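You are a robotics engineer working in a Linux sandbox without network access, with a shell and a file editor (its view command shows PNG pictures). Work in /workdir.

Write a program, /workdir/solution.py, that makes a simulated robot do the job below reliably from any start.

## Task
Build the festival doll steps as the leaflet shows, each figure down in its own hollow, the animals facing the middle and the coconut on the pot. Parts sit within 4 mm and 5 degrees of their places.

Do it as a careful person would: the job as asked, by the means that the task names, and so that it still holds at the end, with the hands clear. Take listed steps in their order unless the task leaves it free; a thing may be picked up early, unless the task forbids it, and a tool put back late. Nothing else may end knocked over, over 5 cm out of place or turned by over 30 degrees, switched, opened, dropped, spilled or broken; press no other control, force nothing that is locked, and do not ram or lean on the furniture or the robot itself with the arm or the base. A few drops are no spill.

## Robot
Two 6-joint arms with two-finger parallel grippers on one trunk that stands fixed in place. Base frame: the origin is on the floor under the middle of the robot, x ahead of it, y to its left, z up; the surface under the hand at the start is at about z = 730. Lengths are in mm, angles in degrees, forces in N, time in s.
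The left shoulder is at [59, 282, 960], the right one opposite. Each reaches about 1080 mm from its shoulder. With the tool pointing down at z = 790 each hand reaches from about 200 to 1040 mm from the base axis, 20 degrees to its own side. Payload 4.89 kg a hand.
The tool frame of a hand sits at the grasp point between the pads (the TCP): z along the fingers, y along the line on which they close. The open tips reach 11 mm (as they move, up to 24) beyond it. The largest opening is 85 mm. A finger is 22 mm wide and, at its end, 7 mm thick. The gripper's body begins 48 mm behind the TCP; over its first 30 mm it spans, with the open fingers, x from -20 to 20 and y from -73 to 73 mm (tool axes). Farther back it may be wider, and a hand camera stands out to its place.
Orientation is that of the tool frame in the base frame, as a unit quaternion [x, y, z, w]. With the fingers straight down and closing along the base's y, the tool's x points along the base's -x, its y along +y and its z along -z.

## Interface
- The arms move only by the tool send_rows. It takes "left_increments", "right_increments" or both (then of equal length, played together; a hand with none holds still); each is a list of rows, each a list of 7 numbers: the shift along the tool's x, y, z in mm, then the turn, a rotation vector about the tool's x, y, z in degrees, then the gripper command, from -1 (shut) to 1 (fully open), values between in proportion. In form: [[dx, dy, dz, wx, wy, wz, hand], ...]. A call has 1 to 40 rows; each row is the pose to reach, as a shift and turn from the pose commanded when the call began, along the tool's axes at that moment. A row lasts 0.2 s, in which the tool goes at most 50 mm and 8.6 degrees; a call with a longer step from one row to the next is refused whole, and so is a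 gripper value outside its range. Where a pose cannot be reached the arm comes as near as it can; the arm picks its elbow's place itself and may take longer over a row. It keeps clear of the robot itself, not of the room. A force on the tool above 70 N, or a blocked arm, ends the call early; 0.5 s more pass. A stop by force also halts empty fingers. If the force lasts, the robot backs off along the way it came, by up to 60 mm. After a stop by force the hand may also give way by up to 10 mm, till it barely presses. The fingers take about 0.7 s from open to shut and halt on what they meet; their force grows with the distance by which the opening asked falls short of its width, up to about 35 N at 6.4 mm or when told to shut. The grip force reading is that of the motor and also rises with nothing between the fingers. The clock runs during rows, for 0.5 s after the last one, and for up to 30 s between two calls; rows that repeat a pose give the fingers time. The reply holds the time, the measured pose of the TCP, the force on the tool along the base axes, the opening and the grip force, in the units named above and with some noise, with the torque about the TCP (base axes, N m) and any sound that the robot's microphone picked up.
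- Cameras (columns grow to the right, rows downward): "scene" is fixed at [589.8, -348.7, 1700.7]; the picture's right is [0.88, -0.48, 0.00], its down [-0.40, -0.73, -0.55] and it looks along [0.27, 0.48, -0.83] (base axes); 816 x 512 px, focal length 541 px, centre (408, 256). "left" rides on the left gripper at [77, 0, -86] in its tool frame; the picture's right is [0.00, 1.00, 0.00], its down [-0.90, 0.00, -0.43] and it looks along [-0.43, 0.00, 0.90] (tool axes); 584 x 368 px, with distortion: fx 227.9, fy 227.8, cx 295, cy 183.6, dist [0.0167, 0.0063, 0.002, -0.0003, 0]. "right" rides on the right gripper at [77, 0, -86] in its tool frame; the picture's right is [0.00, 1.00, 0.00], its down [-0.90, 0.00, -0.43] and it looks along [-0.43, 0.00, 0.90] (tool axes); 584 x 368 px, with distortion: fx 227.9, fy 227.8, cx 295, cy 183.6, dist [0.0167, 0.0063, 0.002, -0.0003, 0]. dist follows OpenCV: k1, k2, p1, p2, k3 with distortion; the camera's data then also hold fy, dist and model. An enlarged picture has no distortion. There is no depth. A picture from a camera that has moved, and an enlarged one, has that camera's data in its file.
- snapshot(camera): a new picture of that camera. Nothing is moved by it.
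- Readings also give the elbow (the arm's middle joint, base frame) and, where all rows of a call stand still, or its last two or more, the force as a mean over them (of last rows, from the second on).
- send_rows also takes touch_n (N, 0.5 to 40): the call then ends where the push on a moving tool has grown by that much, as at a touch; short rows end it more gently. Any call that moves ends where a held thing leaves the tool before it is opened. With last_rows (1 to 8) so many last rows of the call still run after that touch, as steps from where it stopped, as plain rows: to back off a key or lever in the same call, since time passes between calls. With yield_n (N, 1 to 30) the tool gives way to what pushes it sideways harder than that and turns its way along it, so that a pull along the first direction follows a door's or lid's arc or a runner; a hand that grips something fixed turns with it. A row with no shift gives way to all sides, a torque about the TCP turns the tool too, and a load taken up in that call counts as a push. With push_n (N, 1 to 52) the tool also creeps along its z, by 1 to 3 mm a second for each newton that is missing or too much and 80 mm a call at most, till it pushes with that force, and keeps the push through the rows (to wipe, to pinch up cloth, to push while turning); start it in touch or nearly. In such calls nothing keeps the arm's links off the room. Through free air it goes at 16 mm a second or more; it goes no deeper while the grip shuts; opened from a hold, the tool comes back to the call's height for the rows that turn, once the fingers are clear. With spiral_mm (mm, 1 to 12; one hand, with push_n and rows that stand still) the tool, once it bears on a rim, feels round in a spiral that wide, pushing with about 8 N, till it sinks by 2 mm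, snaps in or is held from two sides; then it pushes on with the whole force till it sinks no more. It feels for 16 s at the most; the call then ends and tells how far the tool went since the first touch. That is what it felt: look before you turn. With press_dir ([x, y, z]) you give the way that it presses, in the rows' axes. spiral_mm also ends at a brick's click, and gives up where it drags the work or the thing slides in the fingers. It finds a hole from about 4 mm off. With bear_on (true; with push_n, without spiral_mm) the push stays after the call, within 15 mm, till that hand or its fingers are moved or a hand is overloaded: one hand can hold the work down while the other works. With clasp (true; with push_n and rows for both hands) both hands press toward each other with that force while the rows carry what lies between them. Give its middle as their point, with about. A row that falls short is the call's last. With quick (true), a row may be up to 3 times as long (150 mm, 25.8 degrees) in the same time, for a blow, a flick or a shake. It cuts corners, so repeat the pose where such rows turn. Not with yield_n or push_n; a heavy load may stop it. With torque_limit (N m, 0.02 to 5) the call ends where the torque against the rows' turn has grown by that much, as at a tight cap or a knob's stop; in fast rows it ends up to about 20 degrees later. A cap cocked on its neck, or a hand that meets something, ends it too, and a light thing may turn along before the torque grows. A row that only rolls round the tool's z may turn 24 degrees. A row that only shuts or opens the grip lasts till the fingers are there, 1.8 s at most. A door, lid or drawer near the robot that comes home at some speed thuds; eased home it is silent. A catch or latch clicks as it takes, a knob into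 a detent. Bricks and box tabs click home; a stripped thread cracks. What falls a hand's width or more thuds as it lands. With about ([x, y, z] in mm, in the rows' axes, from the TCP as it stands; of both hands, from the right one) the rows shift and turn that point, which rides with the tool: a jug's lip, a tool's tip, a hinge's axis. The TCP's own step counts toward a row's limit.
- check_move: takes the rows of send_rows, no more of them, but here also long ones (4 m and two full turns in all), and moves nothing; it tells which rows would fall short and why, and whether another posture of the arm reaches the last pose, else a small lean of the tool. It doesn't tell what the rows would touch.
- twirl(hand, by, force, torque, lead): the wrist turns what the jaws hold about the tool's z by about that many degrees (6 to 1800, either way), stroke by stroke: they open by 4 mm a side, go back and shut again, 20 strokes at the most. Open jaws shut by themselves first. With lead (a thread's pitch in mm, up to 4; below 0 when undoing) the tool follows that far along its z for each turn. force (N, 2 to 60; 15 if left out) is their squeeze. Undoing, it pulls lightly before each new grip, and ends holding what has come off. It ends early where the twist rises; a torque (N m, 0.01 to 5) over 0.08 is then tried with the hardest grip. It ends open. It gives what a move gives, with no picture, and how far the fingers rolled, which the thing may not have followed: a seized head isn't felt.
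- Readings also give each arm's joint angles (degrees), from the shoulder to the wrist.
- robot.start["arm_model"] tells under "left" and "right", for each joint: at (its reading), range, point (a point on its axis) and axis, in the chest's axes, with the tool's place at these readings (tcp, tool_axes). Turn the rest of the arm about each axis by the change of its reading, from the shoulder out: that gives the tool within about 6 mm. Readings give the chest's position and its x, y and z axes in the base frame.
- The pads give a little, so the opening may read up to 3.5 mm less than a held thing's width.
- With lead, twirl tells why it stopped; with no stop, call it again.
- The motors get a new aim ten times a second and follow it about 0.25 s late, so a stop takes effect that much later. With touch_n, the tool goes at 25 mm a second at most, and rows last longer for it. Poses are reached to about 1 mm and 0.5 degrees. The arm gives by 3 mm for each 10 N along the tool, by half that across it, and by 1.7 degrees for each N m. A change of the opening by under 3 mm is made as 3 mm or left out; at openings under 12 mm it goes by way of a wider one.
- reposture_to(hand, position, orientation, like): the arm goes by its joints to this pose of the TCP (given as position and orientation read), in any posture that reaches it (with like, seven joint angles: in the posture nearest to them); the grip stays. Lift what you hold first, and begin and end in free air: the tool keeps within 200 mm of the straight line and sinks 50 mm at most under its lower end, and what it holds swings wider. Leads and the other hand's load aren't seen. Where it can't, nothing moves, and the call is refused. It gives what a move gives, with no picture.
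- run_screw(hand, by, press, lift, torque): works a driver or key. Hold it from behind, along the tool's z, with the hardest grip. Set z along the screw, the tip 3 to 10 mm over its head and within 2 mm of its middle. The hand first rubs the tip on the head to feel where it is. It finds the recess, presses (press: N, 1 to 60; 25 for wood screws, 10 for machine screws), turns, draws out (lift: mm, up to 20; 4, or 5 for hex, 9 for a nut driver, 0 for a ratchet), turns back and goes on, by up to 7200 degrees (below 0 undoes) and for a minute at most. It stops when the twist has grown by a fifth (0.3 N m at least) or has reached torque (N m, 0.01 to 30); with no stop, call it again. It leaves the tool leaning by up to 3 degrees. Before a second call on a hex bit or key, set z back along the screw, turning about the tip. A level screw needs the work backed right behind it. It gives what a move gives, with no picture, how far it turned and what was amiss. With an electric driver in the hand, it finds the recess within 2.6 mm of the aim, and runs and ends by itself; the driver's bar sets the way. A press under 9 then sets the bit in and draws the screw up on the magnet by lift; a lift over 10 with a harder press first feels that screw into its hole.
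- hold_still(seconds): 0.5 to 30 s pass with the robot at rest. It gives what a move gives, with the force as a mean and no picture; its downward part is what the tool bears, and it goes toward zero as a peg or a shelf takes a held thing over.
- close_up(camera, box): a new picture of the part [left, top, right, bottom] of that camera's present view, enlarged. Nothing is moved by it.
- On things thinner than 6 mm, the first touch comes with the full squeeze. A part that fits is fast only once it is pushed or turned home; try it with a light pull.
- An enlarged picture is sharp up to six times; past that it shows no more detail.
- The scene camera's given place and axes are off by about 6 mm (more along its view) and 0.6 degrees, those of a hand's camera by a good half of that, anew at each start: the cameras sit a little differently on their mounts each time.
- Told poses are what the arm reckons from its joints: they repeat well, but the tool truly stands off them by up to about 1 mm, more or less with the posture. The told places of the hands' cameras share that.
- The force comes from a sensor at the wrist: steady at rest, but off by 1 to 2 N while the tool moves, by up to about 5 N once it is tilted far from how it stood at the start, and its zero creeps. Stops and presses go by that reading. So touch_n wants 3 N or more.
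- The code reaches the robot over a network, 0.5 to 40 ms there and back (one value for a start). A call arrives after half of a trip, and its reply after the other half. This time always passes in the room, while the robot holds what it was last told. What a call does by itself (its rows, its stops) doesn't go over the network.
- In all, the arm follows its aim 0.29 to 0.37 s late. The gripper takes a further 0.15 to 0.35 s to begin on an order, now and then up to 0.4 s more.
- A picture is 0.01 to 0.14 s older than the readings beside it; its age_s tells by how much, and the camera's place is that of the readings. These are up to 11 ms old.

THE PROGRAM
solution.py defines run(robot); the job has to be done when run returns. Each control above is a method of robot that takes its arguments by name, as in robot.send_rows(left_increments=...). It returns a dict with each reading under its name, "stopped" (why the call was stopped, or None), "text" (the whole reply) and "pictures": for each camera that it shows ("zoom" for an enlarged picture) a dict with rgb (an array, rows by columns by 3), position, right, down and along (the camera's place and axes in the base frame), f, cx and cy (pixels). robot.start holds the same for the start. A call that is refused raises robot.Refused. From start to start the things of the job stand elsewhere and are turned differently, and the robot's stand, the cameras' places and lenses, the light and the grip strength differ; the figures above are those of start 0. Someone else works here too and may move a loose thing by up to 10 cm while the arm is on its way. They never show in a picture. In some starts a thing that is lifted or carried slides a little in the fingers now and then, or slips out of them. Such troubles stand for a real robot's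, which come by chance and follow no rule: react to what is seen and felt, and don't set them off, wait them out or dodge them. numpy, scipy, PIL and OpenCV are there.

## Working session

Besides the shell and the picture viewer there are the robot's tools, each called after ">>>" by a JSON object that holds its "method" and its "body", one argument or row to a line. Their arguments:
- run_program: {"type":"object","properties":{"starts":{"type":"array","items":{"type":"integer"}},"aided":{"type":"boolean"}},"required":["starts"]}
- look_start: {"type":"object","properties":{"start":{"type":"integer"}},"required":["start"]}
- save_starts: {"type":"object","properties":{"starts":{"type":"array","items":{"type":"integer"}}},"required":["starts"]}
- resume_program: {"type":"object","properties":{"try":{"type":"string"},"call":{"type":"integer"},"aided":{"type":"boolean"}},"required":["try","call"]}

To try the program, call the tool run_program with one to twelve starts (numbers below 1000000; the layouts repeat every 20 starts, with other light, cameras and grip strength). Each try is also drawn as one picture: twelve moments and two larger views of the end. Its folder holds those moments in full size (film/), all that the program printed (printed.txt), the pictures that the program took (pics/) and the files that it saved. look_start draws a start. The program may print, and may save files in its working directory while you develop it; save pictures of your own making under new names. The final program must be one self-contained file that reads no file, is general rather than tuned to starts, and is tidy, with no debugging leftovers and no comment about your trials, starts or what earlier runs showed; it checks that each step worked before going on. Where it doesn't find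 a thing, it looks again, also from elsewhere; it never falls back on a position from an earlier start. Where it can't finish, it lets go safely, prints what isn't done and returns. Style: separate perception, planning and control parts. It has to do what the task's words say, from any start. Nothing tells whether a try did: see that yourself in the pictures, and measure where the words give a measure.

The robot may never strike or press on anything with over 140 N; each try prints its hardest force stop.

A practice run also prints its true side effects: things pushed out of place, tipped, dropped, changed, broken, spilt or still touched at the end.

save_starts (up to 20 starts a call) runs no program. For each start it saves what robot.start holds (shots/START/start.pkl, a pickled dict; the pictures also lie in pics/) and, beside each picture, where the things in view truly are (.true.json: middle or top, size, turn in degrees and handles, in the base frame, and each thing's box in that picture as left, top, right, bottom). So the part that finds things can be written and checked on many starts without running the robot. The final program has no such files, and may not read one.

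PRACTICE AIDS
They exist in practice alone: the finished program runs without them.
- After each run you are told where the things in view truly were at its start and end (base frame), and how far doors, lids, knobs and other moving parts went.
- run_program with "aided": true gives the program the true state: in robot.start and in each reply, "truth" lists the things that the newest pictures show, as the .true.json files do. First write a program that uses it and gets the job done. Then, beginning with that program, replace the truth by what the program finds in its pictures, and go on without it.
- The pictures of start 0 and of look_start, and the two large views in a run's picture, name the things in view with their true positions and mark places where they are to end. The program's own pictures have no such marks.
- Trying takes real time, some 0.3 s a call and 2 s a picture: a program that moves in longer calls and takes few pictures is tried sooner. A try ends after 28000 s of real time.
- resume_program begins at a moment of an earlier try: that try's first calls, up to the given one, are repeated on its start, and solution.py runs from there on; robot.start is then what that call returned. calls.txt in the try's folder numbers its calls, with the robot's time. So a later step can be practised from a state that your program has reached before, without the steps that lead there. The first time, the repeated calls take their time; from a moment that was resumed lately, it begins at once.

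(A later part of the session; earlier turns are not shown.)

```bash
cd /workdir; cat src/c_body.py src/d_vision.py
```

```text
# =============================================================================
# Model of the robot
# =============================================================================

FULL_OPENING = 85.2
CAMERA_ON_TOOL = frame(np.array([[0, 1, 0], [-0.9024, 0, -0.431], [-0.431, 0, 0.9024]]).T, (77, 0, -87))
TOOL_DOWN = turn(Y, 180)


def fingertip(width):
    """How far the finger tips reach beyond the TCP at this opening."""
    return np.sqrt(57.5 ** 2 - (37 - (85.4 - width) / 2) ** 2) - 33.3


@functools.cache
def gripper(width, with_camera=True):
    """The hand at this opening, in the tool frame."""
    y, tip = width / 2, fingertip(width)
    knuckle = np.interp(width, (0, 34, 85), (61, 66, 74))
    pad = box(-11, 11, y, y + 7, tip - 37.5, tip)
    backing = np.vstack([box(-11, 11, y + 6, y + 8, tip - 40, tip - 4), box(-11, 11, y + 6, y + 13, tip - 40, tip - 12)])
    follower = np.vstack([box(-14, 14, y + 2, y + 14, tip - 52, tip - 38), box(-14, 14, y + 20, y + 32, tip - 56, tip - 44)])
    links = np.vstack([box(-20, 20, y + 2, y + 32, tip - 56, tip - 50), box(-20, 20, 8, knuckle, -85, -60)])
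    finger = [pad, backing, follower, links]
    palm = np.vstack([box(-20, 20, -22, 22, -47, -45), lathe([(40, -88), (42, -175)], 12)])
    camera = [box(60, 99, -14, 14, -118, -76), box(0, 62, -14, 14, -125, -100), box(-56, -30, -22, 22, -125, -75)]
    return Solids(finger + [part * (1, -1, 1) for part in finger] + [palm] + (camera if with_camera else []))


@functools.cache
def gripper_points(width):
    solids = gripper(width)
    fine, coarse = solids.surface(8)[0], solids.surface(16)[0]
    rims = np.vstack([along(a, b, 6 if index < 8 else 18) for index, a, b, _, _ in solids.edges()])
    rims = rims[solids.gap(rims) > -0.1]
    return np.vstack([fine[fine[:, 2] > -30], coarse[coarse[:, 2] <= -30], rims, np.unique(solids.corners, axis=0)])


class Arm:
    """Kinematics of one arm, in the elbow-up posture. Its six joint angles come in rows."""

    UPPER, FORE, SIDEWAYS, WRIST, HAND = 425.0, 392.2, 134.0, 100.0, 242.0
    LOWEST = np.array([-100, -60, 9, -55, 18, -171])
    HIGHEST = np.array([100, 100, 145, 255, 162, 171])

    def __init__(self, name):
        self.name = name
        self.side = 1 if name == "left" else -1
        self.shoulder = np.array([60.0, 420.0 * self.side, 960.0])

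    def _chain(self, joints):
        swing, lift, elbow, pitch, bend, roll = np.radians(np.atleast_2d(joints)).T[..., None]
        out = X * np.cos(swing) - self.side * Y * np.sin(swing)
        inward = -self.side * np.cross(Z, out)

        def ray(angle):
            return out * np.sin(angle) + Z * np.cos(angle)

        at_elbow = self.shoulder + 7 * inward + self.UPPER * ray(lift)
        at_wrist = at_elbow + self.FORE * ray(lift + elbow)
        at_bend = at_wrist + (self.SIDEWAYS - 7) * inward
        link = ray(lift + elbow - pitch + np.pi / 2)
        centre = at_bend + self.WRIST * link
        z = -ray(lift + elbow - pitch) * np.sin(bend) + inward * np.cos(bend)
        x = -link * np.cos(roll) + self.side * np.cross(z, link) * np.sin(roll)
        tool = np.tile(np.eye(4), (len(z), 1, 1))
        tool[:, :3] = np.stack([x, np.cross(z, x), z, centre + self.HAND * z], axis=2)
        rods = [(self.shoulder + 138 * inward, at_elbow + 131 * inward, 60), (at_elbow, at_wrist, 45),
                (at_wrist - 15 * inward, at_bend, 45), (at_bend - 15 * link, centre, 45), (centre - 20 * z, centre + 60 * z, 45)]
        return tool, rods

    def tool(self, joints):
        return self._chain(joints)[0]

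    def balls(self, joints):
        """Centres (for each row of angles) and radii of balls that fill the links."""
        centres, radii = [], []
        for a, b, radius in self._chain(joints)[1]:
            for share in np.linspace(0, 1, int(np.linalg.norm(b[0] - a[0]) / 40) + 2):
                centres.append(a + share * (b - a))
                radii.append(radius + 3)
        return np.stack(centres, axis=1), np.array(radii, float)

    def solids(self, joints):
        knob = ball(0, 0, 0, 1.05)[::2]
        return Solids([np.vstack([a + radius * knob, b + radius * knob]) for a, b, radius in self._chain(joints)[1]])

    def solve(self, poses):
        """Joint angles for tool poses, and which of the poses can be reached."""
        poses = np.reshape(poses, (-1, 4, 4))
        x, z = poses[:, :3, 0], poses[:, :3, 2]
        centre = poses[:, :3, 3] - self.HAND * z - self.shoulder
        radius = np.maximum(np.hypot(centre[:, 0], centre[:, 1]), self.SIDEWAYS)
        yaw = np.arctan2(centre[:, 1], centre[:, 0]) + self.side * np.arcsin(self.SIDEWAYS / radius)
        out = np.c_[np.cos(yaw), np.sin(yaw), 0 * yaw]
        across = np.cross(Z, out)
        link = unit(np.cross(z, across))
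        ahead, up = dot(centre - self.WRIST * link, out), (centre - self.WRIST * link)[:, 2]
        elbow = np.arccos(np.clip((ahead ** 2 + up ** 2 - self.UPPER ** 2 - self.FORE ** 2) / (2 * self.UPPER * self.FORE), -1, 1))
        lift = np.arctan2(ahead, up) - np.arctan2(self.FORE * np.sin(elbow), self.UPPER + self.FORE * np.cos(elbow))
        pitch = lift + elbow + np.pi / 2 - np.arctan2(dot(link, out), link[:, 2])
        bend = np.arccos(np.clip(-self.side * dot(z, across), -1, 1))
        roll = self.side * np.arctan2(dot(np.cross(link, x), z), -dot(link, x))
        joints = np.degrees(np.c_[-self.side * yaw, lift, elbow, pitch, bend, roll])
        joints[:, 3] = wrap(joints[:, 3] - 100) + 100
        return joints, ((joints > self.LOWEST) & (joints < self.HIGHEST)).all(1)

    def strain(self, joints):
        """A cost that grows toward the end of the arm's reach and the limits of its wrist."""
        return (np.maximum(30 - joints[:, 2], 0) / 8) ** 2 + (np.maximum(np.abs(joints[:, 4] - 90) - 50, 0) / 12) ** 2 \
            + (np.maximum(np.abs(joints[:, 5]) - 150, 0) / 12) ** 2


# =============================================================================
# Perception: laying the models onto pictures
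# =============================================================================

# Each colour is a stretch in the plane of log(red / green) and log(blue / green), with its
# width, and a range of log brightness.
COLOURS = {
    "beige": ((0.05, -0.15), (0.10, -0.21), 0.07, (-0.8, 1)),
    "pale": ((0.20, -0.31), (0.34, -0.46), 0.07, (-1.2, 1)),
    "wood": ((0.22, -0.32), (0.42, -0.62), 0.08, (-2, 1)),
    "brown": ((0.26, -0.24), (0.45, -0.38), 0.07, (-2, -0.5)),
    "gold": ((0.15, -0.68), (0.42, -0.95), 0.15, (-2, 1)),
    "yellow": ((0.12, -0.58), (0.25, -1.20), 0.12, (-1.4, 1)),
    "orange": ((0.40, -0.48), (0.65, -0.80), 0.15, (-1.2, 1)),
    "red": ((0.55, -0.10), (1.40, -0.20), 0.14, (-2, 1)),
    "green": ((-0.30, -0.40), (-0.95, -0.90), 0.17, (-2, 1)),
    "teal": ((-0.35, 0.02), (-1.10, 0.08), 0.10, (-2, 1)),
    "blue": ((-0.15, 0.30), (-0.60, 0.65), 0.14, (-2, 1)),
    "purple": ((0.22, 0.28), (0.50, 0.85), 0.14, (-2, 1)),
    "grey": ((0.00, 0.06), (0.10, -0.06), 0.07, (-1.7, -0.25)),
    "white": ((0.00, 0.00), (0.04, -0.08), 0.06, (-0.7, 1)),
    "pink": ((0.22, -0.03), (0.45, -0.03), 0.08, (-1.2, 1)),
    "dark": ((0.00, 0.00), (0.00, -0.02), 0.10, (-3, -0.3)),
}
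DIRECTIONS = 8


class View:
    """A picture, the place of its camera and the parts of the robot that may stand in its way."""

    def __init__(self, camera, picture, correction, robot_parts):
        u, _, v = np.linalg.svd(np.array([picture["right"], picture["down"], picture["along"]]).T)
        self.camera = camera
        self.told = frame(u @ v, picture["position"])
        self.pose = self.told @ correction
        self.focal, self.centre = picture["f"], np.array([picture["cx"], picture["cy"]]) - 0.5
        self.rgb = np.asarray(picture["rgb"], np.float32)
        self.size = np.array(self.rgb.shape[1::-1])
        self.robot_parts = robot_parts
        self.smooth = cv2.GaussianBlur(self.rgb, (0, 0), 0.8) / np.float32(np.percentile(self.rgb[::4, ::4].max(2), 90) + 1)
        self.tones = np.log(self.smooth + np.float32(0.3))
        self.atlases = {}

    @property
    def eye(self):
        return self.pose[:3, 3]

    def project(self, points, pose=None):
        local = carry(inverse(self.pose if pose is None else pose), points)
        return self.centre + self.focal * local[..., :2] / np.maximum(local[..., 2:], 1.0)

    def scale(self, points):
        """Pixels to the mm at these points."""
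        return self.focal / np.maximum((points - self.eye) @ self.pose[:3, 2], 1.0)

    def gradients(self, points, normals):
        """How fast the points' pixels move along the normals as the points shift."""
        inward = -dot(normals, self.project(points) - self.centre) / self.focal
        return self.scale(points)[:, None] * np.c_[normals, inward] @ self.pose[:3, :3].T

    def shows(self, points, others=()):
        pixels = self.project(points)
        shown = ((pixels > 3) & (pixels < self.size - 4)).all(1)
        for parts, skin in ((self.robot_parts, -1.0), (others, 0.3)):
            for solids, pose in parts:
                local = inverse(pose)
                shown[shown] = ~solids.hides(carry(local, points[shown]), carry(local, self.eye), skin)
        return shown

    def read(self, image, pixels):
        return cv2.remap(image, pixels.astype(np.float32), None, cv2.INTER_LINEAR)

    def colours(self):
        """For each colour, how well each pixel agrees with it (0 to 1)."""
        red, green, blue = np.log(self.smooth + np.float32(0.08)).transpose(2, 0, 1)
        u, v, light = red - green, blue - green, (red + green + blue) / 3
        maps = []
        for (u0, v0), (u1, v1), width, (darkest, brightest) in COLOURS.values():
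            du, dv = u1 - u0, v1 - v0
            share = np.clip(((u - u0) * du + (v - v0) * dv) / (du * du + dv * dv), 0, 1)
            off = ((u - u0 - share * du) ** 2 + (v - v0 - share * dv) ** 2) / width ** 2
            maps.append(np.exp(-0.5 * (off + ((light - np.clip(light, darkest, brightest)) / 0.2) ** 2)))
        return np.array(maps, np.float32)

    def atlas(self, slack):
        """The colour maps, then maps of the edges of each direction, all forgiving this many pixels."""
        if slack not in self.atlases:
            gx, gy = (cv2.Sobel(self.tones, cv2.CV_32F, *order, scale=0.25) for order in ((1, 0), (0, 1)))
            xx, yy, xy = (gx * gx).sum(2), (gy * gy).sum(2), (gx * gy).sum(2)
            strength = (xx + yy) / (xx + yy + 0.12 ** 2)
            disc = cv2.getStructuringElement(cv2.MORPH_ELLIPSE, (2 * slack - 1, 2 * slack - 1))
            maps = [cv2.blur(colour, (slack | 1, slack | 1)) for colour in self.colours]
            for angle in np.arange(DIRECTIONS) * 2 * np.pi / DIRECTIONS:
                agree = ((xx - yy) * float(np.cos(angle)) + 2 * xy * float(np.sin(angle))) / (xx + yy + 1e-9)
                edges = cv2.GaussianBlur(cv2.dilate(strength * np.maximum(agree, 0) ** 2, disc), (0, 0), 0.4 * slack)
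                maps.append(edges - 0.5 * cv2.blur(edges, (8 * slack + 1, 8 * slack + 1)))
            atlas = np.array(maps, np.float32)
            atlas[:, [0, -1]] = atlas[:, :, [0, -1]] = 0
            self.atlases[slack] = atlas
        return self.atlases[slack]

    def edge_offsets(self, pixels, normals, reach):
        """How far along each normal the likeliest edge lies, and how clear it is (0 to 1)."""
        steps = np.arange(-np.ceil(reach.max()) - 1.5, np.ceil(reach.max()) + 1.6, 0.5)
        line = pixels[:, None] + steps[:, None] * normals[:, None]
        sideways = 1.5 * normals[:, None, ::-1] * (1, -1)
        profile = sum(self.read(self.tones, line + k * sideways) for k in (-1, 0, 1)) / 3
        slope = np.linalg.norm(profile[:, 4:] - profile[:, :-4], axis=2)
        before, peak, after = slope[:, :-2], slope[:, 1:-1], slope[:, 2:]
        where = steps[3:-3] + 0.25 * (before - after) / np.minimum(before - 2 * peak + after, -1e-6)
        crest = (peak >= before) & (peak > after) & (np.abs(where) < reach[:, None])
        clarity = np.where(crest, peak ** 2 / (peak ** 2 + 0.07 ** 2), 0)
        best = (clarity * np.sqrt(peak) * np.exp(-np.minimum((where / reach[:, None]) ** 2, 1))).argmax(1)[:, None]
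        return np.take_along_axis(where, best, 1)[:, 0], np.take_along_axis(clarity, best, 1)[:, 0]


@dataclass
class Guess:
    """Shapes that move as one, and how far they may be off along and about the axes of a pivot."""
    parts: list
    pivot: np.ndarray
    spread: tuple
    step: np.ndarray = field(default_factory=lambda: np.zeros(6))

    @property
    def motion(self):
        return self.pivot @ twist(self.step) @ inverse(self.pivot)

    @property
    def pose(self):
        return self.motion @ self.parts[0][1]

    def placed(self):
        return [(shape, self.motion @ pose) for shape, pose in self.parts]


def edges_in_view(view, shape, pose, others, reach):
    """The shape's edge points that show, the edge pixels found near them, their normals, offsets and clarity."""
    index, _ = shape.seen_edges(carry(inverse(pose), view.eye))
    points = carry(pose, shape.edge_points[index])
    shown = view.shows(points, others)
    points, tangents = points[shown], shape.edge_tangents[index[shown]] @ pose[:3, :3].T
    pixels = view.project(points)
    run = view.project(points + tangents) - pixels
    broadside = np.linalg.norm(run, axis=1) > 0.25 * view.scale(points)
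    points, pixels, normals = points[broadside], pixels[broadside], unit(run[broadside, ::-1] * (1, -1))
    if not len(points):
        return None
    offsets, clarity = view.edge_offsets(pixels, normals, np.clip(reach * view.scale(points), 1.5, 30))
    return points, pixels + offsets[:, None] * normals, normals, offsets, clarity


def leverage(pivot, points, gradients):
    """How the misfits change as the points shift along and turn about the pivot's axes."""
    return np.c_[gradients @ pivot[:3, :3], np.radians(np.cross(points - pivot[:3, 3], gradients) @ pivot[:3, :3])]


def fit(guesses, views, others=(), reaches=(3.0, 1.5, 0.8), loose_cameras=None):
    """Moves the guesses (and loose cameras, given with their spreads) till the edges agree with the pictures."""
    loose_cameras = loose_cameras or {}
    cameras = {name: np.zeros(6) for name in loose_cameras}
    steps = [guess.step for guess in guesses] + list(cameras.values())
    stiffness = np.concatenate([guess.spread for guess in guesses] + list(loose_cameras.values())) ** -2.0
    first_poses = [view.pose for view in views]
    for reach in reaches:
        placed = [(k, part) for k, guess in enumerate(guesses) for part in guess.placed()]
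        matches = []
        for view, (k, part) in itertools.product(views, placed):
            found = edges_in_view(view, *part, [p for _, p in placed if p is not part] + list(others), reach)
            if found:
                matches.append((view, k, carry(inverse(guesses[k].motion), found[0]), found[1], found[2], found[4], part[0].tolerance))
        for _ in range(4):
            normal, pull = np.diag(stiffness), stiffness * np.concatenate(steps)
            for view, k, points, targets, normals, clarity, tolerance in matches:
                points = carry(guesses[k].motion, points)
                misfit, scale, gradients = dot(view.project(points) - targets, normals), view.scale(points), view.gradients(points, normals)
                jacobian = np.zeros((len(points), len(stiffness)))
                jacobian[:, 6 * k:6 * k + 6] = leverage(guesses[k].pivot @ shift(*guesses[k].step[:3]), points, gradients)
                if view.camera in cameras:
                    j = 6 * (len(guesses) + list(cameras).index(view.camera))
                    jacobian[:, j:j + 6] = -leverage(view.pose, points, gradients)
                noise = np.hypot(0.2, tolerance * scale)
                outlier = np.maximum(1.5 * noise, 0.3 * (reach - 0.8) * scale)
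                weight = clarity / (1 + (misfit / outlier) ** 2) / noise ** 2 * min(0.25, 40 / len(points))
                normal += jacobian.T @ (weight[:, None] * jacobian)
                pull += jacobian.T @ (weight * misfit)
            for step, change in zip(steps, np.linalg.solve(normal, pull).reshape(-1, 6)):
                step -= change
            for view, pose in zip(views, first_poses):
                if view.camera in cameras:
                    view.pose = pose @ twist(cameras[view.camera])
    return cameras


def edge_support(shape, pose, views, others=()):
    """The share of the shape's edges that the pictures bear out, along its worst axis, and the length in view."""
    found, total, count = np.zeros(3), np.full(3, 1e-6), 0
    for view in views:
        edges = edges_in_view(view, shape, pose, others, 3 * shape.tolerance)
        if edges:
            points, _, normals, offsets, clarity = edges
            slack = np.hypot(0.8, 2 * shape.tolerance * view.scale(points))
            weights = (unit(view.gradients(points, normals)) @ pose[:3, :3]) ** 2 + 0.02
            found += (clarity * np.exp(-0.5 * (offsets / slack) ** 2)) @ weights
            total += weights.sum(0)
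            count += len(points)
    return (found / total).min(), count * shape.spacing


def colour_support(shape, pose, views, others=()):
    """The share of the shape's surface in view that has its colour."""
    found, count = 0.0, 0
    for view in views:
        faces, channels = stencil(shape, bearing(shape, pose, view))[:2]
        points = carry(pose, faces)
        shown = view.shows(points, others)
        column, row = view.project(points[shown]).round().astype(int).T
        found += np.sqrt(view.colours[channels[shown], row, column]).sum()
        count += shown.sum()
    return found / max(count, 1)


def bearing(shape, pose, view):
    """Roughly where the camera stands, seen from the shape."""
    return tuple(np.round(5 * unit(carry(inverse(pose), view.eye) - shape.middle)))


@functools.lru_cache(4000)
def stencil(shape, direction):
    """What to expect from one side: face points and points just outside, with their colours, and edge points."""
    rng = np.random.default_rng(0)
    eye = shape.middle + unit(direction) * (300 + shape.radius)
    channel = np.array([list(COLOURS).index(name) for name in shape.face_colours])
    facing = np.maximum(dot(shape.face_normals, unit(eye - shape.face_points)), 0) + 1e-6
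    faces = rng.choice(len(facing), 90, p=facing / facing.sum())
    faces = faces[~shape.hides(shape.face_points[faces], eye)][:60]
    edges, outline = shape.seen_edges(eye)
    sight = unit(eye - shape.edge_points[edges])
    sideways = np.cross(shape.edge_tangents[edges], sight)
    length = np.linalg.norm(sideways, axis=1)
    rim = rng.choice(len(edges), 60, p=length * outline / np.sum(length * outline))
    outward = unit(sideways[rim]) * np.sign(dot(sideways[rim], shape.edge_normals[edges[rim]].sum(1)))[:, None]
    halo = shape.edge_points[edges[rim]] + (2.5 + 0.05 * shape.radius) * outward
    halo = halo[~shape.hides(halo - 100 * sight[rim], eye)][:30]
    nearest = np.linalg.norm(np.cross(halo[:, None] - shape.face_points[faces], unit(direction)), axis=2).argmin(1)
    telling = length[:, None] * (unit(sideways) ** 2 + 0.02)
    edges = edges[np.searchsorted(np.cumsum((telling / telling.sum(0)).mean(1)), (np.arange(90) + 0.5) / 90)]
    return shape.face_points[faces], channel[faces], halo, channel[faces][nearest], shape.edge_points[edges], shape.edge_tangents[edges]


def scan(shape, view, poses, shifts, slack):
    """Scores the shape in each of the poses, moved by each of the shifts, forgiving `slack` mm."""
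    scores = np.zeros((len(poses), len(shifts)))
    middles = carry(poses[0], shape.middle) + shifts
    pixels = view.project(middles)
    inside = np.flatnonzero(((pixels > 0) & (pixels < view.size)).all(1))
    cells = np.unique((shifts[inside] + 60) // 120, axis=0, return_inverse=True)[1].ravel()
    width, height = view.size
    for cell in np.unique(cells):
        members = inside[cells == cell]
        centre = shifts[members].mean(0)
        wanted = slack * view.scale(middles[members].mean(0))
        atlas = view.atlas(min((1, 2, 3, 5, 8, 12), key=lambda size: abs(size - wanted))).ravel()
        moves = ((shifts[members] - centre) @ view.pose[:3, :3]).astype(np.float32)
        for k, pose in enumerate(poses):
            pose = shift(*centre) @ pose
            faces, colours, halo, halo_colours, edges, tangents = stencil(shape, bearing(shape, pose, view))
            run = view.project(carry(pose, edges + tangents)) - view.project(carry(pose, edges))
            direction = np.round(np.arctan2(run[:, 0], -run[:, 1]) * DIRECTIONS / np.pi).astype(int) % DIRECTIONS
            channels = np.r_[colours, halo_colours, len(COLOURS) + direction]
            weights = np.r_[np.full(len(faces), 0.5 / len(faces)), np.full(len(halo), -0.3 / max(len(halo), 1)), np.full(len(edges), 1 / len(edges))]
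            x, y, z = carry(inverse(view.pose) @ pose, np.vstack([faces, halo, edges])).astype(np.float32).T
            zoom = np.float32(view.focal) / np.maximum(z + moves[:, 2:], 1)
            column = np.clip((x + moves[:, :1]) * zoom + np.float32(view.centre[0] + 0.5), 0, width - 1).astype(np.int32)
            row = np.clip((y + moves[:, 1:2]) * zoom + np.float32(view.centre[1] + 0.5), 0, height - 1).astype(np.int32)
            scores[k, members] = atlas.take((channels.astype(np.int32) * height + row) * width + column) @ weights.astype(np.float32)
    return scores


def likely_poses(shape, views, rests, fold, places, step, count):
    """The best few poses of a shape that lies in one of its rests, turned anyhow, on one of the places."""
    found = []
    for view, rest in itertools.product(views, rests):
        period = 360 / fold if fold and lean(rest) < 1 else 360 * (lean(rest) >= 1)
        swing = min(30.0, np.degrees(1.6 * step / shape.radius))
        poses = [turn(Z, yaw) @ rest for yaw in np.linspace(0, period, int(np.ceil(period / swing)) or 1, endpoint=False)]
        scores = scan(shape, view, poses, places, 0.6 * step)
        for _ in range(2 * count):
            k, j = np.unravel_index(scores.argmax(), scores.shape)
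            if scores[k, j] > 0.15:
                found.append((scores[k, j], view, poses[k], places[j], swing if period else 0))
            alike = np.array([apart(poses[k], pose)[1] < 2.5 * swing for pose in poses])
            scores[np.ix_(alike, np.linalg.norm(places - places[j], axis=1) < 2.5 * step)] = 0
    refined = []
    for _, view, pose, place, swing in sorted(found, key=lambda entry: -entry[0])[:4 * count]:
        poses = [turn(Z, yaw) @ pose for yaw in np.unique(np.linspace(-swing, swing, 7))]
        shifts = grid(np.zeros(3), 1.2 * step * X, 1.2 * step * Y, 0.3 * step)
        scores = scan(shape, view, [shift(*place) @ pose for pose in poses], shifts, 0.25 * step)
        k, j = np.unravel_index(scores.argmax(), scores.shape)
        refined.append((scores[k, j], shift(*place + shifts[j]) @ poses[k]))
    best = []
    for _, pose in sorted(refined, key=lambda entry: -entry[0]):
        if not any(distance < step and angle < 12 for distance, angle in (apart(pose, other) for other in best)):
            best.append(pose)
    return best[:count]
```

```bash
cd /workdir; cat src/e_world.py src/g_control.py
```

```text
# =============================================================================
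# Perception: keeping track of the things
# =============================================================================

GOOD_MATCH = 0.27
RESTING_SPREAD = (3, 3, 1.2, 0.3, 0.3, 3)
FALLEN_SPREAD = (4, 4, 3, 8, 8, 8)


def held_spread(kind):
    """How far a held thing may be off along and about the tool's axes."""
    rocking = 2.5 if kind.is_figure else 0.4
    return 3, 0.5, 2, rocking, 4, rocking


@dataclass(eq=False)
class Thing:
    kind: Kind
    pose: np.ndarray

    @property
    def part(self):
        return self.kind.shape, self.pose

    @property
    def middle(self):
        return carry(self.pose, self.kind.shape.middle)

    def corners(self, margin=0.0):
        low, high = self.kind.shape.low - margin, self.kind.shape.high + margin
        return carry(self.pose, box(*np.c_[low, high].ravel()))


class World:
    """What is known of the things on the table."""

    def __init__(self):
        self.things = []
        self.places = leaflet_places()
        self.fixtures = [(Solids([box(560, 1400, -700, 1000, TABLE_Z - 40, TABLE_Z)]), np.eye(4))]
        self.unexplored = [(Solids([box(600, 1400, -700, 1000, TABLE_Z, TABLE_Z + 140)]), np.eye(4))]

    def all(self, *kinds):
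        return [thing for thing in self.things if thing.kind in kinds]

    @property
    def base(self):
        return self.all(BASE)[0]

    @property
    def stand(self):
        return [self.base] + [place.thing for place in self.places if place.thing]

    def missing(self, kinds):
        return [kind for kind in kinds if len(self.all(kind)) < kind.count]

    def forget(self, thing):
        self.things.remove(thing)
        for place in self.places:
            if place.thing is thing:
                place.thing = None

    def loose(self, kind):
        return [thing for thing in self.all(kind) if thing not in self.stand]

    def parts(self, without=()):
        return [thing.part for thing in self.things if thing not in without]

    def obstacles(self, without=()):
        return self.parts(without) + self.fixtures + self.unexplored

    def seat(self, place):
        if place.bearer is None:
            return self.base.pose @ place.offset
        return (place.bearer.thing.pose if place.bearer.thing else self.seat(place.bearer)) @ place.offset

    def seats(self, place):
        return [self.seat(place) @ spin for spin in place.kind.spins]

    def nearest_seat(self, place, pose):
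        return min(self.seats(place), key=lambda seat: apart(seat, pose)[1])

    def move_stand(self, motion):
        for thing in self.stand:
            thing.pose = motion @ thing.pose

    def on_floor(self, points, without=()):
        """The points, set onto whatever level top lies there."""
        points = np.array(points, float)
        points[:, 2] = TABLE_Z
        for thing in self.all(BOARD_TRAY, FIGURE_TRAY, BASE, TREAD):
            if thing not in without and lean(thing.pose) < 5:
                shape, local = thing.kind.shape, carry(inverse(thing.pose), points)
                over = ((local > shape.low) & (local < shape.high))[:, :2].all(1)
                points[over, 2] = np.maximum(points[over, 2], thing.pose[2, 3] + shape.high[2])
        return points

    def fits(self, place, thing):
        distance, angle = apart(self.nearest_seat(place, thing.pose), thing.pose)
        return distance < 3 and (angle if thing.kind.fold else lean(thing.pose)) < 4

    def is_taken(self, thing):
        """Whether a thing would lie inside a known one."""
        shape = thing.kind.shape
        points = carry(thing.pose, (shape.face_points - 2 * shape.face_normals)[::5])
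        for other in self.things:
            if np.linalg.norm(other.middle - thing.middle) < other.kind.shape.radius + shape.radius:
                inside = other.kind.shape.gap(carry(inverse(other.pose), points)) < -1
                if inside.mean() > (0.35 if thing.kind.is_figure and other.kind in (BASE, TREAD) else 0.15):
                    return True
        return False


class Perception:
    """Takes pictures and finds the things in them."""

    def __init__(self, robot, hands, world):
        self.robot, self.hands, self.world = robot, hands, world
        self.corrections = {name: np.eye(4) for name in robot.start["pictures"]}
        self.whole = {name: View(name, picture, np.eye(4), []) for name, picture in robot.start["pictures"].items()}

    def look(self, camera, points=None):
        """A new picture, enlarged about the points."""
        whole = self.whole[camera]
        low, high = np.zeros(2), whole.size
        if points is not None:
            told = self.hands[camera].pose @ CAMERA_ON_TOOL if camera in self.hands else whole.told
            pixels = np.clip(whole.project(points, told @ self.corrections[camera]), 0, whole.size)
            size = np.minimum(np.maximum(np.ptp(pixels, axis=0) + 8, whole.size / 5), whole.size)
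            low = np.clip((pixels.min(0) + pixels.max(0) - size) / 2, 0, whole.size - size)
            high = low + size
        picture = self.robot.close_up(camera=camera, box=[float(v) for v in (*low, *high)])["pictures"]["zoom"]
        robot_parts = [(gripper(round(hand.width) + 1, name != camera), hand.pose) for name, hand in self.hands.items()]
        robot_parts += [(hand.arm.solids(hand.joints), np.eye(4)) for name, hand in self.hands.items() if name != camera]
        return View(camera, picture, self.corrections[camera], robot_parts)

    def look_over(self, camera, area, tiles):
        """Enlarged pictures of an area, so many along each of its sides."""
        middle, first, second = area
        centres = (2 * np.arange(tiles) + 1) / tiles - 1
        first, second, reach = np.array(first), np.array(second), 1 / tiles + 25 / np.linalg.norm(first)
        return [self.look(camera, middle + box(a - reach, a + reach, b - reach, b + reach, -1, 1) @ np.array([first, second, 25 * Z]))
                for a in centres for b in centres]

    def match(self, thing, views, pose=None):
        """How well the pictures bear out a thing (0 to 1), or None if it hardly shows."""
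        shape, pose, others = thing.kind.shape, thing.pose if pose is None else pose, self.world.parts([thing])
        edges, length = edge_support(shape, pose, views, others)
        colours = colour_support(shape, pose, views, others)
        return None if length < 2 * shape.radius else edges * (np.sqrt(colours) if thing.kind in KEPT_ON else colours)

    def calibrate(self, camera, views):
        """Finds how a hand's camera sits on its mount, from several views of the base."""
        base = Guess([self.world.base.part], self.world.base.pose, (10, 10, 1, 0.15, 0.15, 3))
        step = fit([base], views, reaches=(12, 9, 6, 4, 2, 1, 0.8), loose_cameras={camera: (4, 4, 10, 0.5, 0.5, 0.5)})[camera]
        if edge_support(BASE.shape, base.pose, views)[0] < 0.65:
            return False
        self.corrections[camera] = self.corrections[camera] @ twist(step)
        self.world.base.pose = base.pose
        return True

    def candidates(self, kind, views, area, fallen):
        """Likely poses of such a thing in an area, fitted to the pictures."""
        step = 5 if kind.is_figure else 9
        places = grid(*area, step)
        if kind.pinches and kind is not BASE:
            places = self.world.on_floor(places, self.world.loose(TREAD))
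        spread = FALLEN_SPREAD if fallen else RESTING_SPREAD[:5] + (10 if kind.is_figure else 3,)
        for pose in likely_poses(kind.shape, views, kind.rests if fallen else [np.eye(4)], kind.fold, places, step, kind.count + 3 + 4 * fallen):
            guess = Guess([(kind.shape, pose)], shift(*carry(pose, kind.shape.middle)), spread)
            fit([guess], views, self.world.parts(), (5, 3, 2, 1.2, 0.8) if fallen else (3, 1.5, 0.8))
            yield guess.pose

    def discover(self, kinds, views, area, fallen=False):
        """Adds the missing things of these kinds that show in an area, the clearest first."""
        world = self.world
        options = [Thing(kind, pose) for kind in world.missing(kinds) for pose in self.candidates(kind, views, area, fallen)]
        for bar in (1.7 * GOOD_MATCH, 1.3 * GOOD_MATCH, GOOD_MATCH):
            options = [thing for thing in options if world.missing([thing.kind]) and not world.is_taken(thing)]
            scores = {thing: self.match(thing, views) or 0 for thing in options}
            for thing in sorted(options, key=scores.get, reverse=True):
                if scores[thing] > bar and world.missing([thing.kind]) and not world.is_taken(thing):
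                    world.things.append(thing)

    def locate(self, thing, views):
        """Corrects the pose of a thing that should be about where it was; tells whether it is there."""
        spread = FALLEN_SPREAD if lean(thing.pose) > 4 else RESTING_SPREAD[:5] + (6 if thing.kind.is_figure else 2,)
        guess = Guess([thing.part], shift(*thing.middle), spread)
        fit([guess], views, self.world.parts([thing]), (4, 2.5, 1.5, 0.8))
        if (self.match(thing, views, guess.pose) or 0) < GOOD_MATCH:
            return False
        thing.pose = guess.pose
        return True

    def gone(self, views):
        """The things that should show in the pictures and do not."""
        held = [hand.load for hand in self.hands.values()]
        things = [thing for thing in self.world.things if thing.kind.pinches and thing not in held]
        return [thing for thing in things if (score := self.match(thing, views)) is not None and score < GOOD_MATCH / 2
                and not self.locate(thing, views)]

    def stand_guess(self, place):
        """The parts of the stand that tell where a place is."""
        things = [thing for thing in self.world.stand if thing is not place.thing
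                  and (not thing.kind.is_figure or place.bearer and thing is place.bearer.thing)]
        return things, Guess([thing.part for thing in things], shift(*self.world.seat(place)[:3, 3]), (3, 3, 1.5, 0.3, 0.3, 1))

    def find_in_hand(self, hand, views):
        """The pose of the held thing, which may have slid and turned between the pads."""
        thing, pads = hand.load, hand.pose @ shift(0, 0, 12)
        poses = [pads @ turn(Y, angle) @ inverse(pads) @ thing.pose for angle in np.arange(-8, 9) * np.degrees(2.5 / thing.kind.shape.radius)]
        shifts = grid(np.zeros(3), 12 * pads[:3, 0], 12 * pads[:3, 2], 1.5)
        scores = sum(scan(thing.kind.shape, view, poses, shifts, 1.2) for view in views)
        starts = [thing.pose]
        for _ in range(3):
            k, j = np.unravel_index(scores.argmax(), scores.shape)
            starts.append(shift(*shifts[j]) @ poses[k])
            scores[max(k - 2, 0):k + 3, np.linalg.norm(shifts - shifts[j], axis=1) < 4] = 0
        guesses = [Guess([(thing.kind.shape, pose)], pads, held_spread(thing.kind)) for pose in starts]
        for guess in guesses:
            fit([guess], views, self.world.parts([thing]))
        ratings = np.array([self.match(thing, views, guess.pose) or 0 for guess in guesses]) * (1.1, 1, 1, 1)
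        return starts[ratings.argmax()]

    def measure(self, hand, place, views):
        """Corrects the poses of the held thing and of the stand; tells whether the pictures bear out each."""
        thing = hand.load
        things, stand = self.stand_guess(place)
        held = Guess([(thing.kind.shape, self.find_in_hand(hand, views))], hand.pose @ shift(0, 0, 12), held_spread(thing.kind))
        loose = {view.camera: (1.5, 1.5, 1.5, 0.25, 0.25, 0.25) for view in views if view.camera != hand.name}
        fit([held, stand], views, self.world.parts(things + [thing]), (4, 2.5, 1.5, 0.8, 0.8), loose)
        self.world.move_stand(stand.motion)
        hand.regard(held.pose)
        bearer = place.bearer.thing if place.bearer else self.world.base
        return [(score := self.match(part, views)) is None or score > GOOD_MATCH for part in (thing, bearer)]

    def is_seated(self, place, views):
        """Measures a thing on its place and tells whether it sits as it should."""
        thing = place.thing
        things, stand = self.stand_guess(place)
        guess = Guess([thing.part], thing.pose, (2, 2, 0.8, 0.5, 0.5, 3))
        fit([guess, stand], views, self.world.parts(things + [thing]))
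        self.world.move_stand(stand.motion)
        thing.pose = guess.pose
        return self.world.fits(place, thing) and (self.match(thing, views) or 0) > GOOD_MATCH


# =============================================================================
# Control
# =============================================================================

class Trouble(Exception):
    """A step did not go as planned."""


class Lost(Trouble):
    """A thing is not where it was thought to be."""

    def __init__(self, thing, why):
        super().__init__(f"the {thing.kind.name} {why}")
        self.thing = thing


class Hand:
    """Moves one arm and its gripper, and knows what they hold."""

    def __init__(self, robot, name):
        self.robot, self.name, self.arm = robot, name, Arm(name)
        self.opening = FULL_OPENING
        self.load = self.grasp = None
        self.read(robot.start)
        self.aim = self.pose

    def read(self, reply):
        self.pose = frame(Rotation.from_quat(reply[f"{self.name}_orientation"]).as_matrix(), reply[f"{self.name}_position"])
        self.joints = np.delete(reply[f"{self.name}_joint angles"], 2)
        self.width = reply[f"{self.name}_width"]
        if self.load:
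            self.load.pose = self.pose @ inverse(self.grasp.pose)

    def send(self, poses, rest=2, **guards):
        """Goes through the poses and rests for so many rows; tells whether nothing stopped it."""
        grip = float(np.clip(2 * self.opening / FULL_OPENING - 1, -1, 1))
        rows = [[*map(float, untwist(inverse(self.aim) @ pose)), grip] for pose in list(poses) + list(poses[-1:]) * rest]
        reply = self.robot.send_rows(**{f"{self.name}_increments": rows}, **guards)
        self.read(reply)
        arrived = not reply["stopped"] and apart(self.pose, poses[-1])[0] < 5
        if arrived:
            self.aim = between(poses[-1], self.pose, 0.35 if rest else 0)
        else:
            way = [between(a, b, share) for a, b in zip([self.aim] + poses, poses) for share in np.linspace(0, 1, 12)]
            nearest = min(way, key=lambda pose: sum(apart(pose, self.pose)))
            self.aim = nearest if max(apart(nearest, self.pose)) < 2 else self.pose
        if self.load and self.width < self.grasp.width - 5:
            thing, self.load = self.load, None
            raise Lost(thing, "slipped out of the fingers")
        return arrived

    def travel(self, corners):
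        """Follows straight lines in the joint angles, slowly near their ends."""
        poses = []
        for a, b in zip(corners, corners[1:]):
            fine = self.arm.tool(np.linspace(a, b, 40))
            lengths = [max(distance / 45, angle / 7.7) for distance, angle in map(apart, fine, fine[1:])]
            done = np.r_[0, np.cumsum(lengths)]
            count = int(np.ceil(done[-1] + 1.4))
            speeds = np.minimum(1, 0.45 * (1 + np.minimum(np.arange(count), np.arange(count)[::-1])))
            shares = np.interp(np.cumsum(speeds) / speeds.sum() * done[-1], done, np.linspace(0, 1, 40))
            poses += list(self.arm.tool(a + shares[:, None] * (b - a)))
        while poses:
            count = next((k for k, pose in enumerate(poses[:37]) if apart(self.aim, pose)[1] > 165), min(37, len(poses)))
            some, poses = poses[:count], poses[count:]
            if not self.send(some, 0 if poses else 2):
                raise Trouble(f"the {self.name} arm was held up on its way")

    def slide(self, *legs, rest=0, **guards):
        """Goes straight to the pose of each leg, by steps of at most its length; tells whether it got there."""
        poses = [self.aim]
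        for target, step in legs:
            distance, angle = apart(poses[-1], target)
            count = int(np.clip(np.ceil(max(distance / step, angle / 4)), 1, 24))
            poses += [between(poses[-1], target, (k + 1) / count) for k in range(count)]
        return self.send(poses[1:], rest, **guards)

    def set_opening(self, opening):
        self.opening = opening
        self.send([self.aim], 0)

    def close_on(self, thing, grasp):
        """Shuts the fingers; tells whether they hold something of the right width."""
        self.set_opening(0)
        if not -4.5 < self.width - grasp.width < 2.5:
            return False
        self.load, self.grasp = thing, replace(grasp)
        self.regard(thing.pose)
        return True

    def regard(self, pose):
        """Takes the held thing to be at this pose."""
        self.load.pose, self.grasp.pose = pose, inverse(pose) @ self.pose

    def let_go(self, gap=RELEASE_GAP):
        """Opens a little and draws the fingers back."""
        self.load = None
        self.set_opening(max(self.width + gap + 0.5, 14))
        self.slide((self.aim @ shift(0, 0, -16), 8), (self.aim @ shift(0, 0, -self.grasp.back), 16), rest=1)
```

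```bash
cd /workdir; cat src/f_planning.py
```

```text
# =============================================================================
# Planning
# =============================================================================

RELEASE_GAP = 5.0
LIFT = 22.0
TRAVEL_ROOM = 18.0


@dataclass(eq=False)
class Grasp:
    """The tool's pose in the frame of a thing, the width there, and how far back the fingers are clear of it."""
    pose: np.ndarray
    width: float
    back: float
    cost: float


@functools.cache
def grasps_of(kind):
    found = []
    for pinch in kind.pinches:
        fingers = gripper_points(round(pinch.width + 3))
        for tilt, roll, depth, yaw in itertools.product(pinch.tilts, (0, 180), pinch.depths, pinch.turns):
            pose = shift(*pinch.point) @ turn(Y, pinch.pitch) @ aimed(yaw, tilt, roll) @ shift(0, 0, depth - fingertip(pinch.width))
            if tilt == 0 and roll or not pinch.in_hollows and kind.shape.gap(carry(pose, fingers)).min() < 0:
                continue
            local = carry(inverse(pose), kind.shape.edge_points)
            back = np.clip(fingertip(pinch.width) - local[np.abs(local[:, 0]) < 16, 2].min() + 14, 36, 70)
            cost = pinch.cost + (tilt / 35) ** 2 + roll / 360 + pinch.depths.index(depth)
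            found.append(Grasp(pose, pinch.width, back, cost))
    return found


def aimed(azimuth, tilt, roll):
    """The tool pointing down, tilted toward the azimuth and rolled."""
    return turn(Z, azimuth) @ turn(Y, -tilt) @ TOOL_DOWN @ turn(Z, roll)


def looking_at(target, distance, azimuth, tilt, roll):
    """The tool's pose at which its camera has the target just clear of the fingers."""
    return shift(*target) @ aimed(azimuth, tilt, roll) @ shift(*-carry(CAMERA_ON_TOOL, distance * unit((0, -0.1, 1))))


def hover_shift(kind, base_pose):
    """From a thing's seat to where it waits for a look."""
    return (kind.entry + 12) * Z + (11 * base_pose[:3, 1] if kind is SIDE else -9 * base_pose[:3, 0])


class Room:
    """Obstacles, and how near an arm comes to them."""

    def __init__(self, parts):
        self.parts = parts
        corners = [carry(pose, solids.corners) for solids, pose in parts]
        self.bounds = [(c.min(0), c.max(0)) for c in corners]

    def gaps(self, points, limit):
        gaps = np.full(len(points), limit, np.float32)
        low, high = points.min(0) - limit, points.max(0) + limit
        x, y, z = np.ascontiguousarray(points.T)
        for (solids, pose), (a, b) in zip(self.parts, self.bounds):
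            if (a < high).all() and (b > low).all():
                near = np.flatnonzero((z < b[2] + limit) & (y > a[1] - limit) & (y < b[1] + limit) & (x > a[0] - limit) & (x < b[0] + limit))
                for some in np.split(near, np.arange(20000, len(near), 20000)) if len(near) else ():
                    gaps[some] = np.minimum(gaps[some], solids.gap(carry(inverse(pose), points[some])))
        return gaps

    def clearance(self, arm, joints, points, limit):
        """For each row of joint angles, the least gap to the links and to the given points of the tool frame."""
        tools = arm.tool(joints).astype(np.float32)
        swept = np.asarray(points, np.float32) @ tools[:, :3, :3].transpose(0, 2, 1) + tools[:, None, :3, 3]
        centres, radii = arm.balls(joints)
        links = self.gaps(centres.reshape(-1, 3), limit + radii.max()).reshape(len(tools), -1) - radii
        return np.minimum(self.gaps(swept.reshape(-1, 3), limit).reshape(len(tools), -1).min(1), links.min(1))

    def blocks_sight(self, eyes, target):
        blocked = np.zeros(len(eyes), bool)
        for solids, pose in self.parts:
            blocked |= solids.hides(carry(inverse(pose), eyes), carry(inverse(pose), target))
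        return blocked


def body_of(hand, joints=None):
    """An arm with its hand, as obstacles."""
    joints = hand.joints if joints is None else joints
    return [(hand.arm.solids(joints), np.eye(4)), (gripper(round(max(hand.width, hand.opening))), hand.arm.tool(joints)[0])]


def load_points(kind, grasp):
    return carry(inverse(grasp.pose), np.vstack([kind.shape.edge_points[::4], kind.shape.face_points[::6]]))


class Planner:
    """Chooses hands, grasps, places to look from and ways through the room."""

    def __init__(self, hands, world):
        self.hands, self.world = hands, world
        self.failed = set()

    def other(self, hand):
        return next(other for other in self.hands.values() if other is not hand)

    def swept_points(self, hand):
        widths = {round(hand.width)} | (set() if hand.load else {round(hand.opening)})
        points = [gripper_points(width)[::2] for width in widths]
        return np.vstack(points + ([load_points(hand.load.kind, hand.grasp)] if hand.load else []))

    def route(self, hand, target, mind_other=True):
        """Joint angles of the corners of a free way to the target pose, or None."""
        arm, points = hand.arm, self.swept_points(hand)
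        room = Room(self.world.obstacles([hand.load]) + (body_of(self.other(hand)) if mind_other else []))
        (start, goal), reachable = arm.solve([hand.pose, target])
        room_at = room.clearance(arm, [start, goal], points, TRAVEL_ROOM)
        if not reachable[1] or room_at[1] < -1:
            return None

        def is_free(a, b):
            joints = np.linspace(a, b, int(np.abs(b - a) @ (1.3, 1.3, 0.9, 0.45, 0.35, 0.2)) + 2)
            tools = arm.tool(joints)
            needed = np.full(len(joints), TRAVEL_ROOM - 0.5)
            for end, gap in zip((hand.pose, target), room_at):
                needed = np.minimum(needed, min(gap - 1, 6) + 0.07 * np.linalg.norm(tools[:, :3, 3] - end[:3, 3], axis=1))
            return all((room.clearance(arm, joints[k::4], points, TRAVEL_ROOM) >= needed[k::4]).all() for k in range(min(4, len(joints))))

        def exits(joints, pose):
            raised = [joints + angle * np.array([0, -1, 0, -1, 0, 0]) for angle in (3, 6, 10, 15)]
            straight = [arm.solve(way) for d in (40, 90) for way in (shift(0, 0, d) @ pose, pose @ shift(0, 0, -d))]
            ways = [[joints]] + [[joints, via] for via in raised] + [[joints, via[0]] for via, ok in straight if ok[0]]
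            ways = [way for way in ways if is_free(way[0], way[-1])]
            higher = [way + [way[-1] + angle * np.array([0, -1, 0.4, -0.6, 0, 0])] for way in ways[1:] for angle in (8, 16)]
            return ways + higher

        if is_free(start, goal):
            return [start, goal]
        ways = [out + back[::-1] for out, back in itertools.product(exits(start, hand.pose), exits(goal, target))]
        ways.sort(key=lambda way: np.sum(np.max(np.abs(np.diff(way, axis=0)) * (3, 3, 2, 1, 1, 1), axis=1)) + 10 * len(way))
        checked = {}
        for way in ways:
            if all(checked[key] if (key := (*a, *b)) in checked else checked.setdefault(key, is_free(a, b)) for a, b in zip(way, way[1:])):
                return way
        return None

    def viewpoint(self, hand, target, wishes):
        """The first of the wished (distance, azimuth, tilt, roll) from which the hand can look at the target."""
        room = Room(self.world.obstacles([hand.load]) + (body_of(self.other(hand)) if self.other(hand).load else []))
        for wish in wishes:
            pose = looking_at(target, *wish)
            joints, reachable = hand.arm.solve(pose)
            if reachable[0] and joints[0, 2] > 18 and room.clearance(hand.arm, joints, gripper_points(85), 20)[0] > 15:
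                return pose
        return None

    def station_costs(self, arm, kind, poses, grasps, rise, room):
        """The cost of taking or leaving a thing at each of the poses (rows) by each of the grasps (columns)."""
        tools = (np.array(poses)[:, None] @ np.array([grasp.pose for grasp in grasps])).reshape(-1, 4, 4)
        widths, backs = np.tile([(round(grasp.width + RELEASE_GAP), grasp.back) for grasp in grasps], (len(poses), 1)).T
        _, first, copies = np.unique(np.c_[(tools.reshape(-1, 16) * 20 + 0.013).round(), widths], axis=0, return_index=True, return_inverse=True)
        tools, widths, backs = tools[first], widths[first], backs[first]
        stops = np.tile(tools, (4, 1, 1, 1))
        stops[1, :, :3, 3] += rise
        stops[2:, :, :3, 3] -= np.multiply.outer((0.4, 1.0), backs[:, None] * tools[:, :3, 2])
        joints, reachable = arm.solve(stops)
        strain = arm.strain(joints).reshape(4, -1).max(0)
        joints = joints.reshape(4, -1, 6)
        alive = reachable.reshape(4, -1).all(0) & (np.ptp(joints, axis=0).max(1) < 40)
        gaps = np.full(len(tools), 8.0)
        for stop, width in itertools.product(joints, np.unique(widths)):
            some = np.flatnonzero(alive & (widths == width))
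            if len(some):
                gaps[some] = np.minimum(gaps[some], room.clearance(arm, stop[some], gripper_points(int(width)), 8))
                alive &= gaps > 1.2
        costs = np.where(alive, strain + ((8 - gaps) / 2.5) ** 2, np.inf)
        if np.ptp(np.array(poses)[:, :3, 3], axis=0).max() < 1:
            eyes = (stops[1] @ CAMERA_ON_TOOL)[alive, :3, 3]
            costs[alive] += 4 * room.blocks_sight(eyes, carry(poses[0], kind.shape.middle) + rise)
        return costs[copies.ravel()].reshape(len(poses), -1)

    def seat_costs(self, hand, place, grasps, without):
        rise = hover_shift(place.kind, self.world.base.pose)
        return self.station_costs(hand.arm, place.kind, self.world.seats(place), grasps, rise, Room(self.world.obstacles(without)))

    def take_costs(self, hand, thing, grasps):
        room = Room(self.world.obstacles([thing]))
        costs = self.station_costs(hand.arm, thing.kind, [thing.pose], grasps, LIFT * Z, room)[0]
        return costs + [grasp.cost + 15 * ((hand, thing, grasp) in self.failed) for grasp in grasps]

    def turning_costs(self, place, thing):
        """For each seat, a cost of turning the thing round to it."""
        return np.array([apart(seat, thing.pose)[1] / (200 if thing.kind.is_figure else 40) for seat in self.world.seats(place)])

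    def choose_pick(self, place, things):
        """The hand, thing and grasp that lead to the place best: straight, by a hand-over or by setting it down."""
        grasps = grasps_of(place.kind)
        seating = {hand: self.seat_costs(hand, place, grasps, things) for hand in self.hands.values()}
        taking = {(hand, thing): self.take_costs(hand, thing, grasps) for hand in self.hands.values() for thing in things}
        options = [(cost, hand, thing, grasp, cost + onward + 1.5 * (hand.name == "right"))
                   for (hand, thing), costs in taking.items()
                   for grasp, cost, onward in zip(grasps, costs, (seating[hand].T + self.turning_costs(place, thing)).min(1))
                   if np.isfinite(cost)]
        if not options:
            return None
        straight = min(options, key=lambda option: option[4])
        if straight[4] < 25:
            return straight[1:4]
        onward = {hand: seating[hand].min(0) + [grasp.cost for grasp in grasps] for hand in seating}
        for _, hand, thing, grasp, _ in sorted(options, key=lambda option: option[0])[:25]:
            if self.choose_regrasp(hand, thing, grasp, onward):
                return hand, thing, grasp
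        return straight[1:4] if np.isfinite(straight[4]) else None

    def choose_seat(self, hand, place):
        """The seat that the hand reaches best with the thing as it holds it, or None."""
        costs = self.seat_costs(hand, place, [hand.grasp], [hand.load])[:, 0]
        seats = self.world.seats(place)
        best = np.argmin(costs + self.turning_costs(place, hand.load))
        return (seats[best], costs[best]) if np.isfinite(costs[best]) else (None, np.inf)

    def onward_costs(self, place, thing):
        grasps = grasps_of(place.kind)
        return {hand: self.seat_costs(hand, place, grasps, [thing]).min(0) + [grasp.cost for grasp in grasps] for hand in self.hands.values()}

    def choose_regrasp(self, hand, thing, grasp, onward):
        """A pose for the thing and, if it is to be handed over there, the other hand's grasp."""
        if thing.kind.is_figure or thing.kind is TREAD:
            spot = self.choose_spot(hand, thing, grasp, onward)
            return None if spot is None else (spot, None)
        return self.choose_hand_over(hand, thing, grasp, onward[self.other(hand)])

    def choose_spot(self, hand, thing, grasp, onward=None):
        """A free pose on a tray where the hand can set the thing down, and from where it can go on."""
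        room, kind = Room(self.world.obstacles([thing])), thing.kind
        trays = self.world.all(BOARD_TRAY, FIGURE_TRAY)
        spots = np.vstack([carry(tray.pose, grid(tray.kind.shape.high * Z, 135 * X, 105 * Y, 30)) for tray in trays])
        crowd = Room([part for part in room.parts if part[0] not in [tray.kind.shape for tray in trays] + [self.world.fixtures[0][0]]])
        spots = spots[np.argsort(np.abs(spots[:, 1] - 100) / 30 + spots[:, 0] / 10 - crowd.gaps(spots + 5 * Z, 70), kind="stable")]
        best, grasps = (np.inf, None), grasps_of(kind)
        for spot in spots[:40:4]:
            poses = [shift(*spot) @ turn(Z, yaw) for yaw in range(0, 360, 30)]
            poses = [pose for pose in poses if crowd.gaps(carry(pose, kind.shape.face_points[::4]), 20).min() > 12]
            if not poses:
                continue
            costs = self.station_costs(hand.arm, kind, poses, [grasp], LIFT * Z, room)[:, 0]
            if onward and np.isfinite(costs).any():
                costs += np.min([(self.station_costs(taker.arm, kind, poses, [grasps[k] for k in good], LIFT * Z, room) + after[good]).min(1)
                                 for taker, after in onward.items() for good in [np.argsort(after)[:8]]], axis=0)
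            best = min(best, (costs.min(), poses[costs.argmin()]), key=lambda option: option[0])
            if best[0] < 12:
                break
        return best[1]

    def choose_hand_over(self, giver, thing, grasp, onward):
        """A pose in the air and a grasp by which the other hand can take the thing there."""
        taker, grasps = self.other(giver), grasps_of(thing.kind)
        room = Room(self.world.obstacles([thing]))
        held_by = gripper(round(grasp.width + 2 * RELEASE_GAP))
        poses = np.array([shift(x, y, z) @ turn(Z, yaw) @ turn(X, tilt) @ shift(*-thing.kind.shape.middle)
                          for x, y, z in ((760, -60, 900), (720, 0, 950), (760, 0, 1010), (700, 100, 1040))
                          for yaw in range(0, 360, 30) for tilt in (0, 45, -45, 90, -90)])
        giving, reachable = giver.arm.solve(poses @ grasp.pose)
        poses, giving = poses[reachable], giving[reachable]
        for k in np.argsort(onward)[:30]:
            second = grasps[k]
            fingers = carry(inverse(grasp.pose) @ second.pose, gripper_points(round(second.width + 2 * RELEASE_GAP)))
            if not np.isfinite(onward[k]) or not len(poses) or held_by.gap(fingers).min() < 15:
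                continue
            taking, reachable = taker.arm.solve(poses @ second.pose)
            reachable &= taker.arm.solve(poses @ second.pose @ shift(0, 0, -second.back))[1]
            costs = giver.arm.strain(giving) + taker.arm.strain(taking) + poses[:, 2, 3] / 100 + 2 - 2 * poses[:, 2, 2]
            for j in [j for j in np.argsort(costs) if reachable[j]][:10]:
                points = np.vstack([gripper_points(round(grasp.width)), load_points(thing.kind, grasp)])
                both = Room(room.parts + body_of(giver, giving[j])[:1])
                if room.clearance(giver.arm, giving[j], points, 25)[0] > 20 and \
                        both.clearance(taker.arm, taking[j], gripper_points(round(second.width)), 30)[0] > 25:
                    return poses[j], second
        return None

    def opening_for(self, hand, thing, grasp):
        """As wide an opening for taking the thing as its neighbours allow."""
        room = Room(self.world.obstacles([thing]))
        joints = hand.arm.solve(thing.pose @ grasp.pose)[0]
        gaps = {extra: room.clearance(hand.arm, joints, gripper_points(round(grasp.width + extra)), 8)[0] for extra in (16, 12, 8)}
        return grasp.width + max(gaps, key=lambda extra: min(gaps[extra] + 0.01 * extra, extra / 2))

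    def base_shift(self):
        """The shortest pull on the base that brings the arch's place well within reach."""
        place = next(place for place in self.world.places if place.kind is ARCH)
        base, room = self.world.base, Room(self.world.fixtures[:1])
        beside = Room(self.world.parts([base]))
        options = []
        for distance in (0, 15, 25, 35, 44):
            pull = shift(*-distance * base.pose[:3, 0])
            if distance and beside.gaps(carry(pull @ base.pose, BASE.shape.edge_points), 10).min() < 4:
                break
            grasps, rise = grasps_of(ARCH), hover_shift(ARCH, base.pose)
            cost = min(self.station_costs(hand.arm, ARCH, [pull @ self.world.seat(place)], grasps, rise, room).min() for hand in self.hands.values())
            options.append((max(min(cost, 99), 2.0), distance))
        return -min(options)[1] * base.pose[:3, 0]
```

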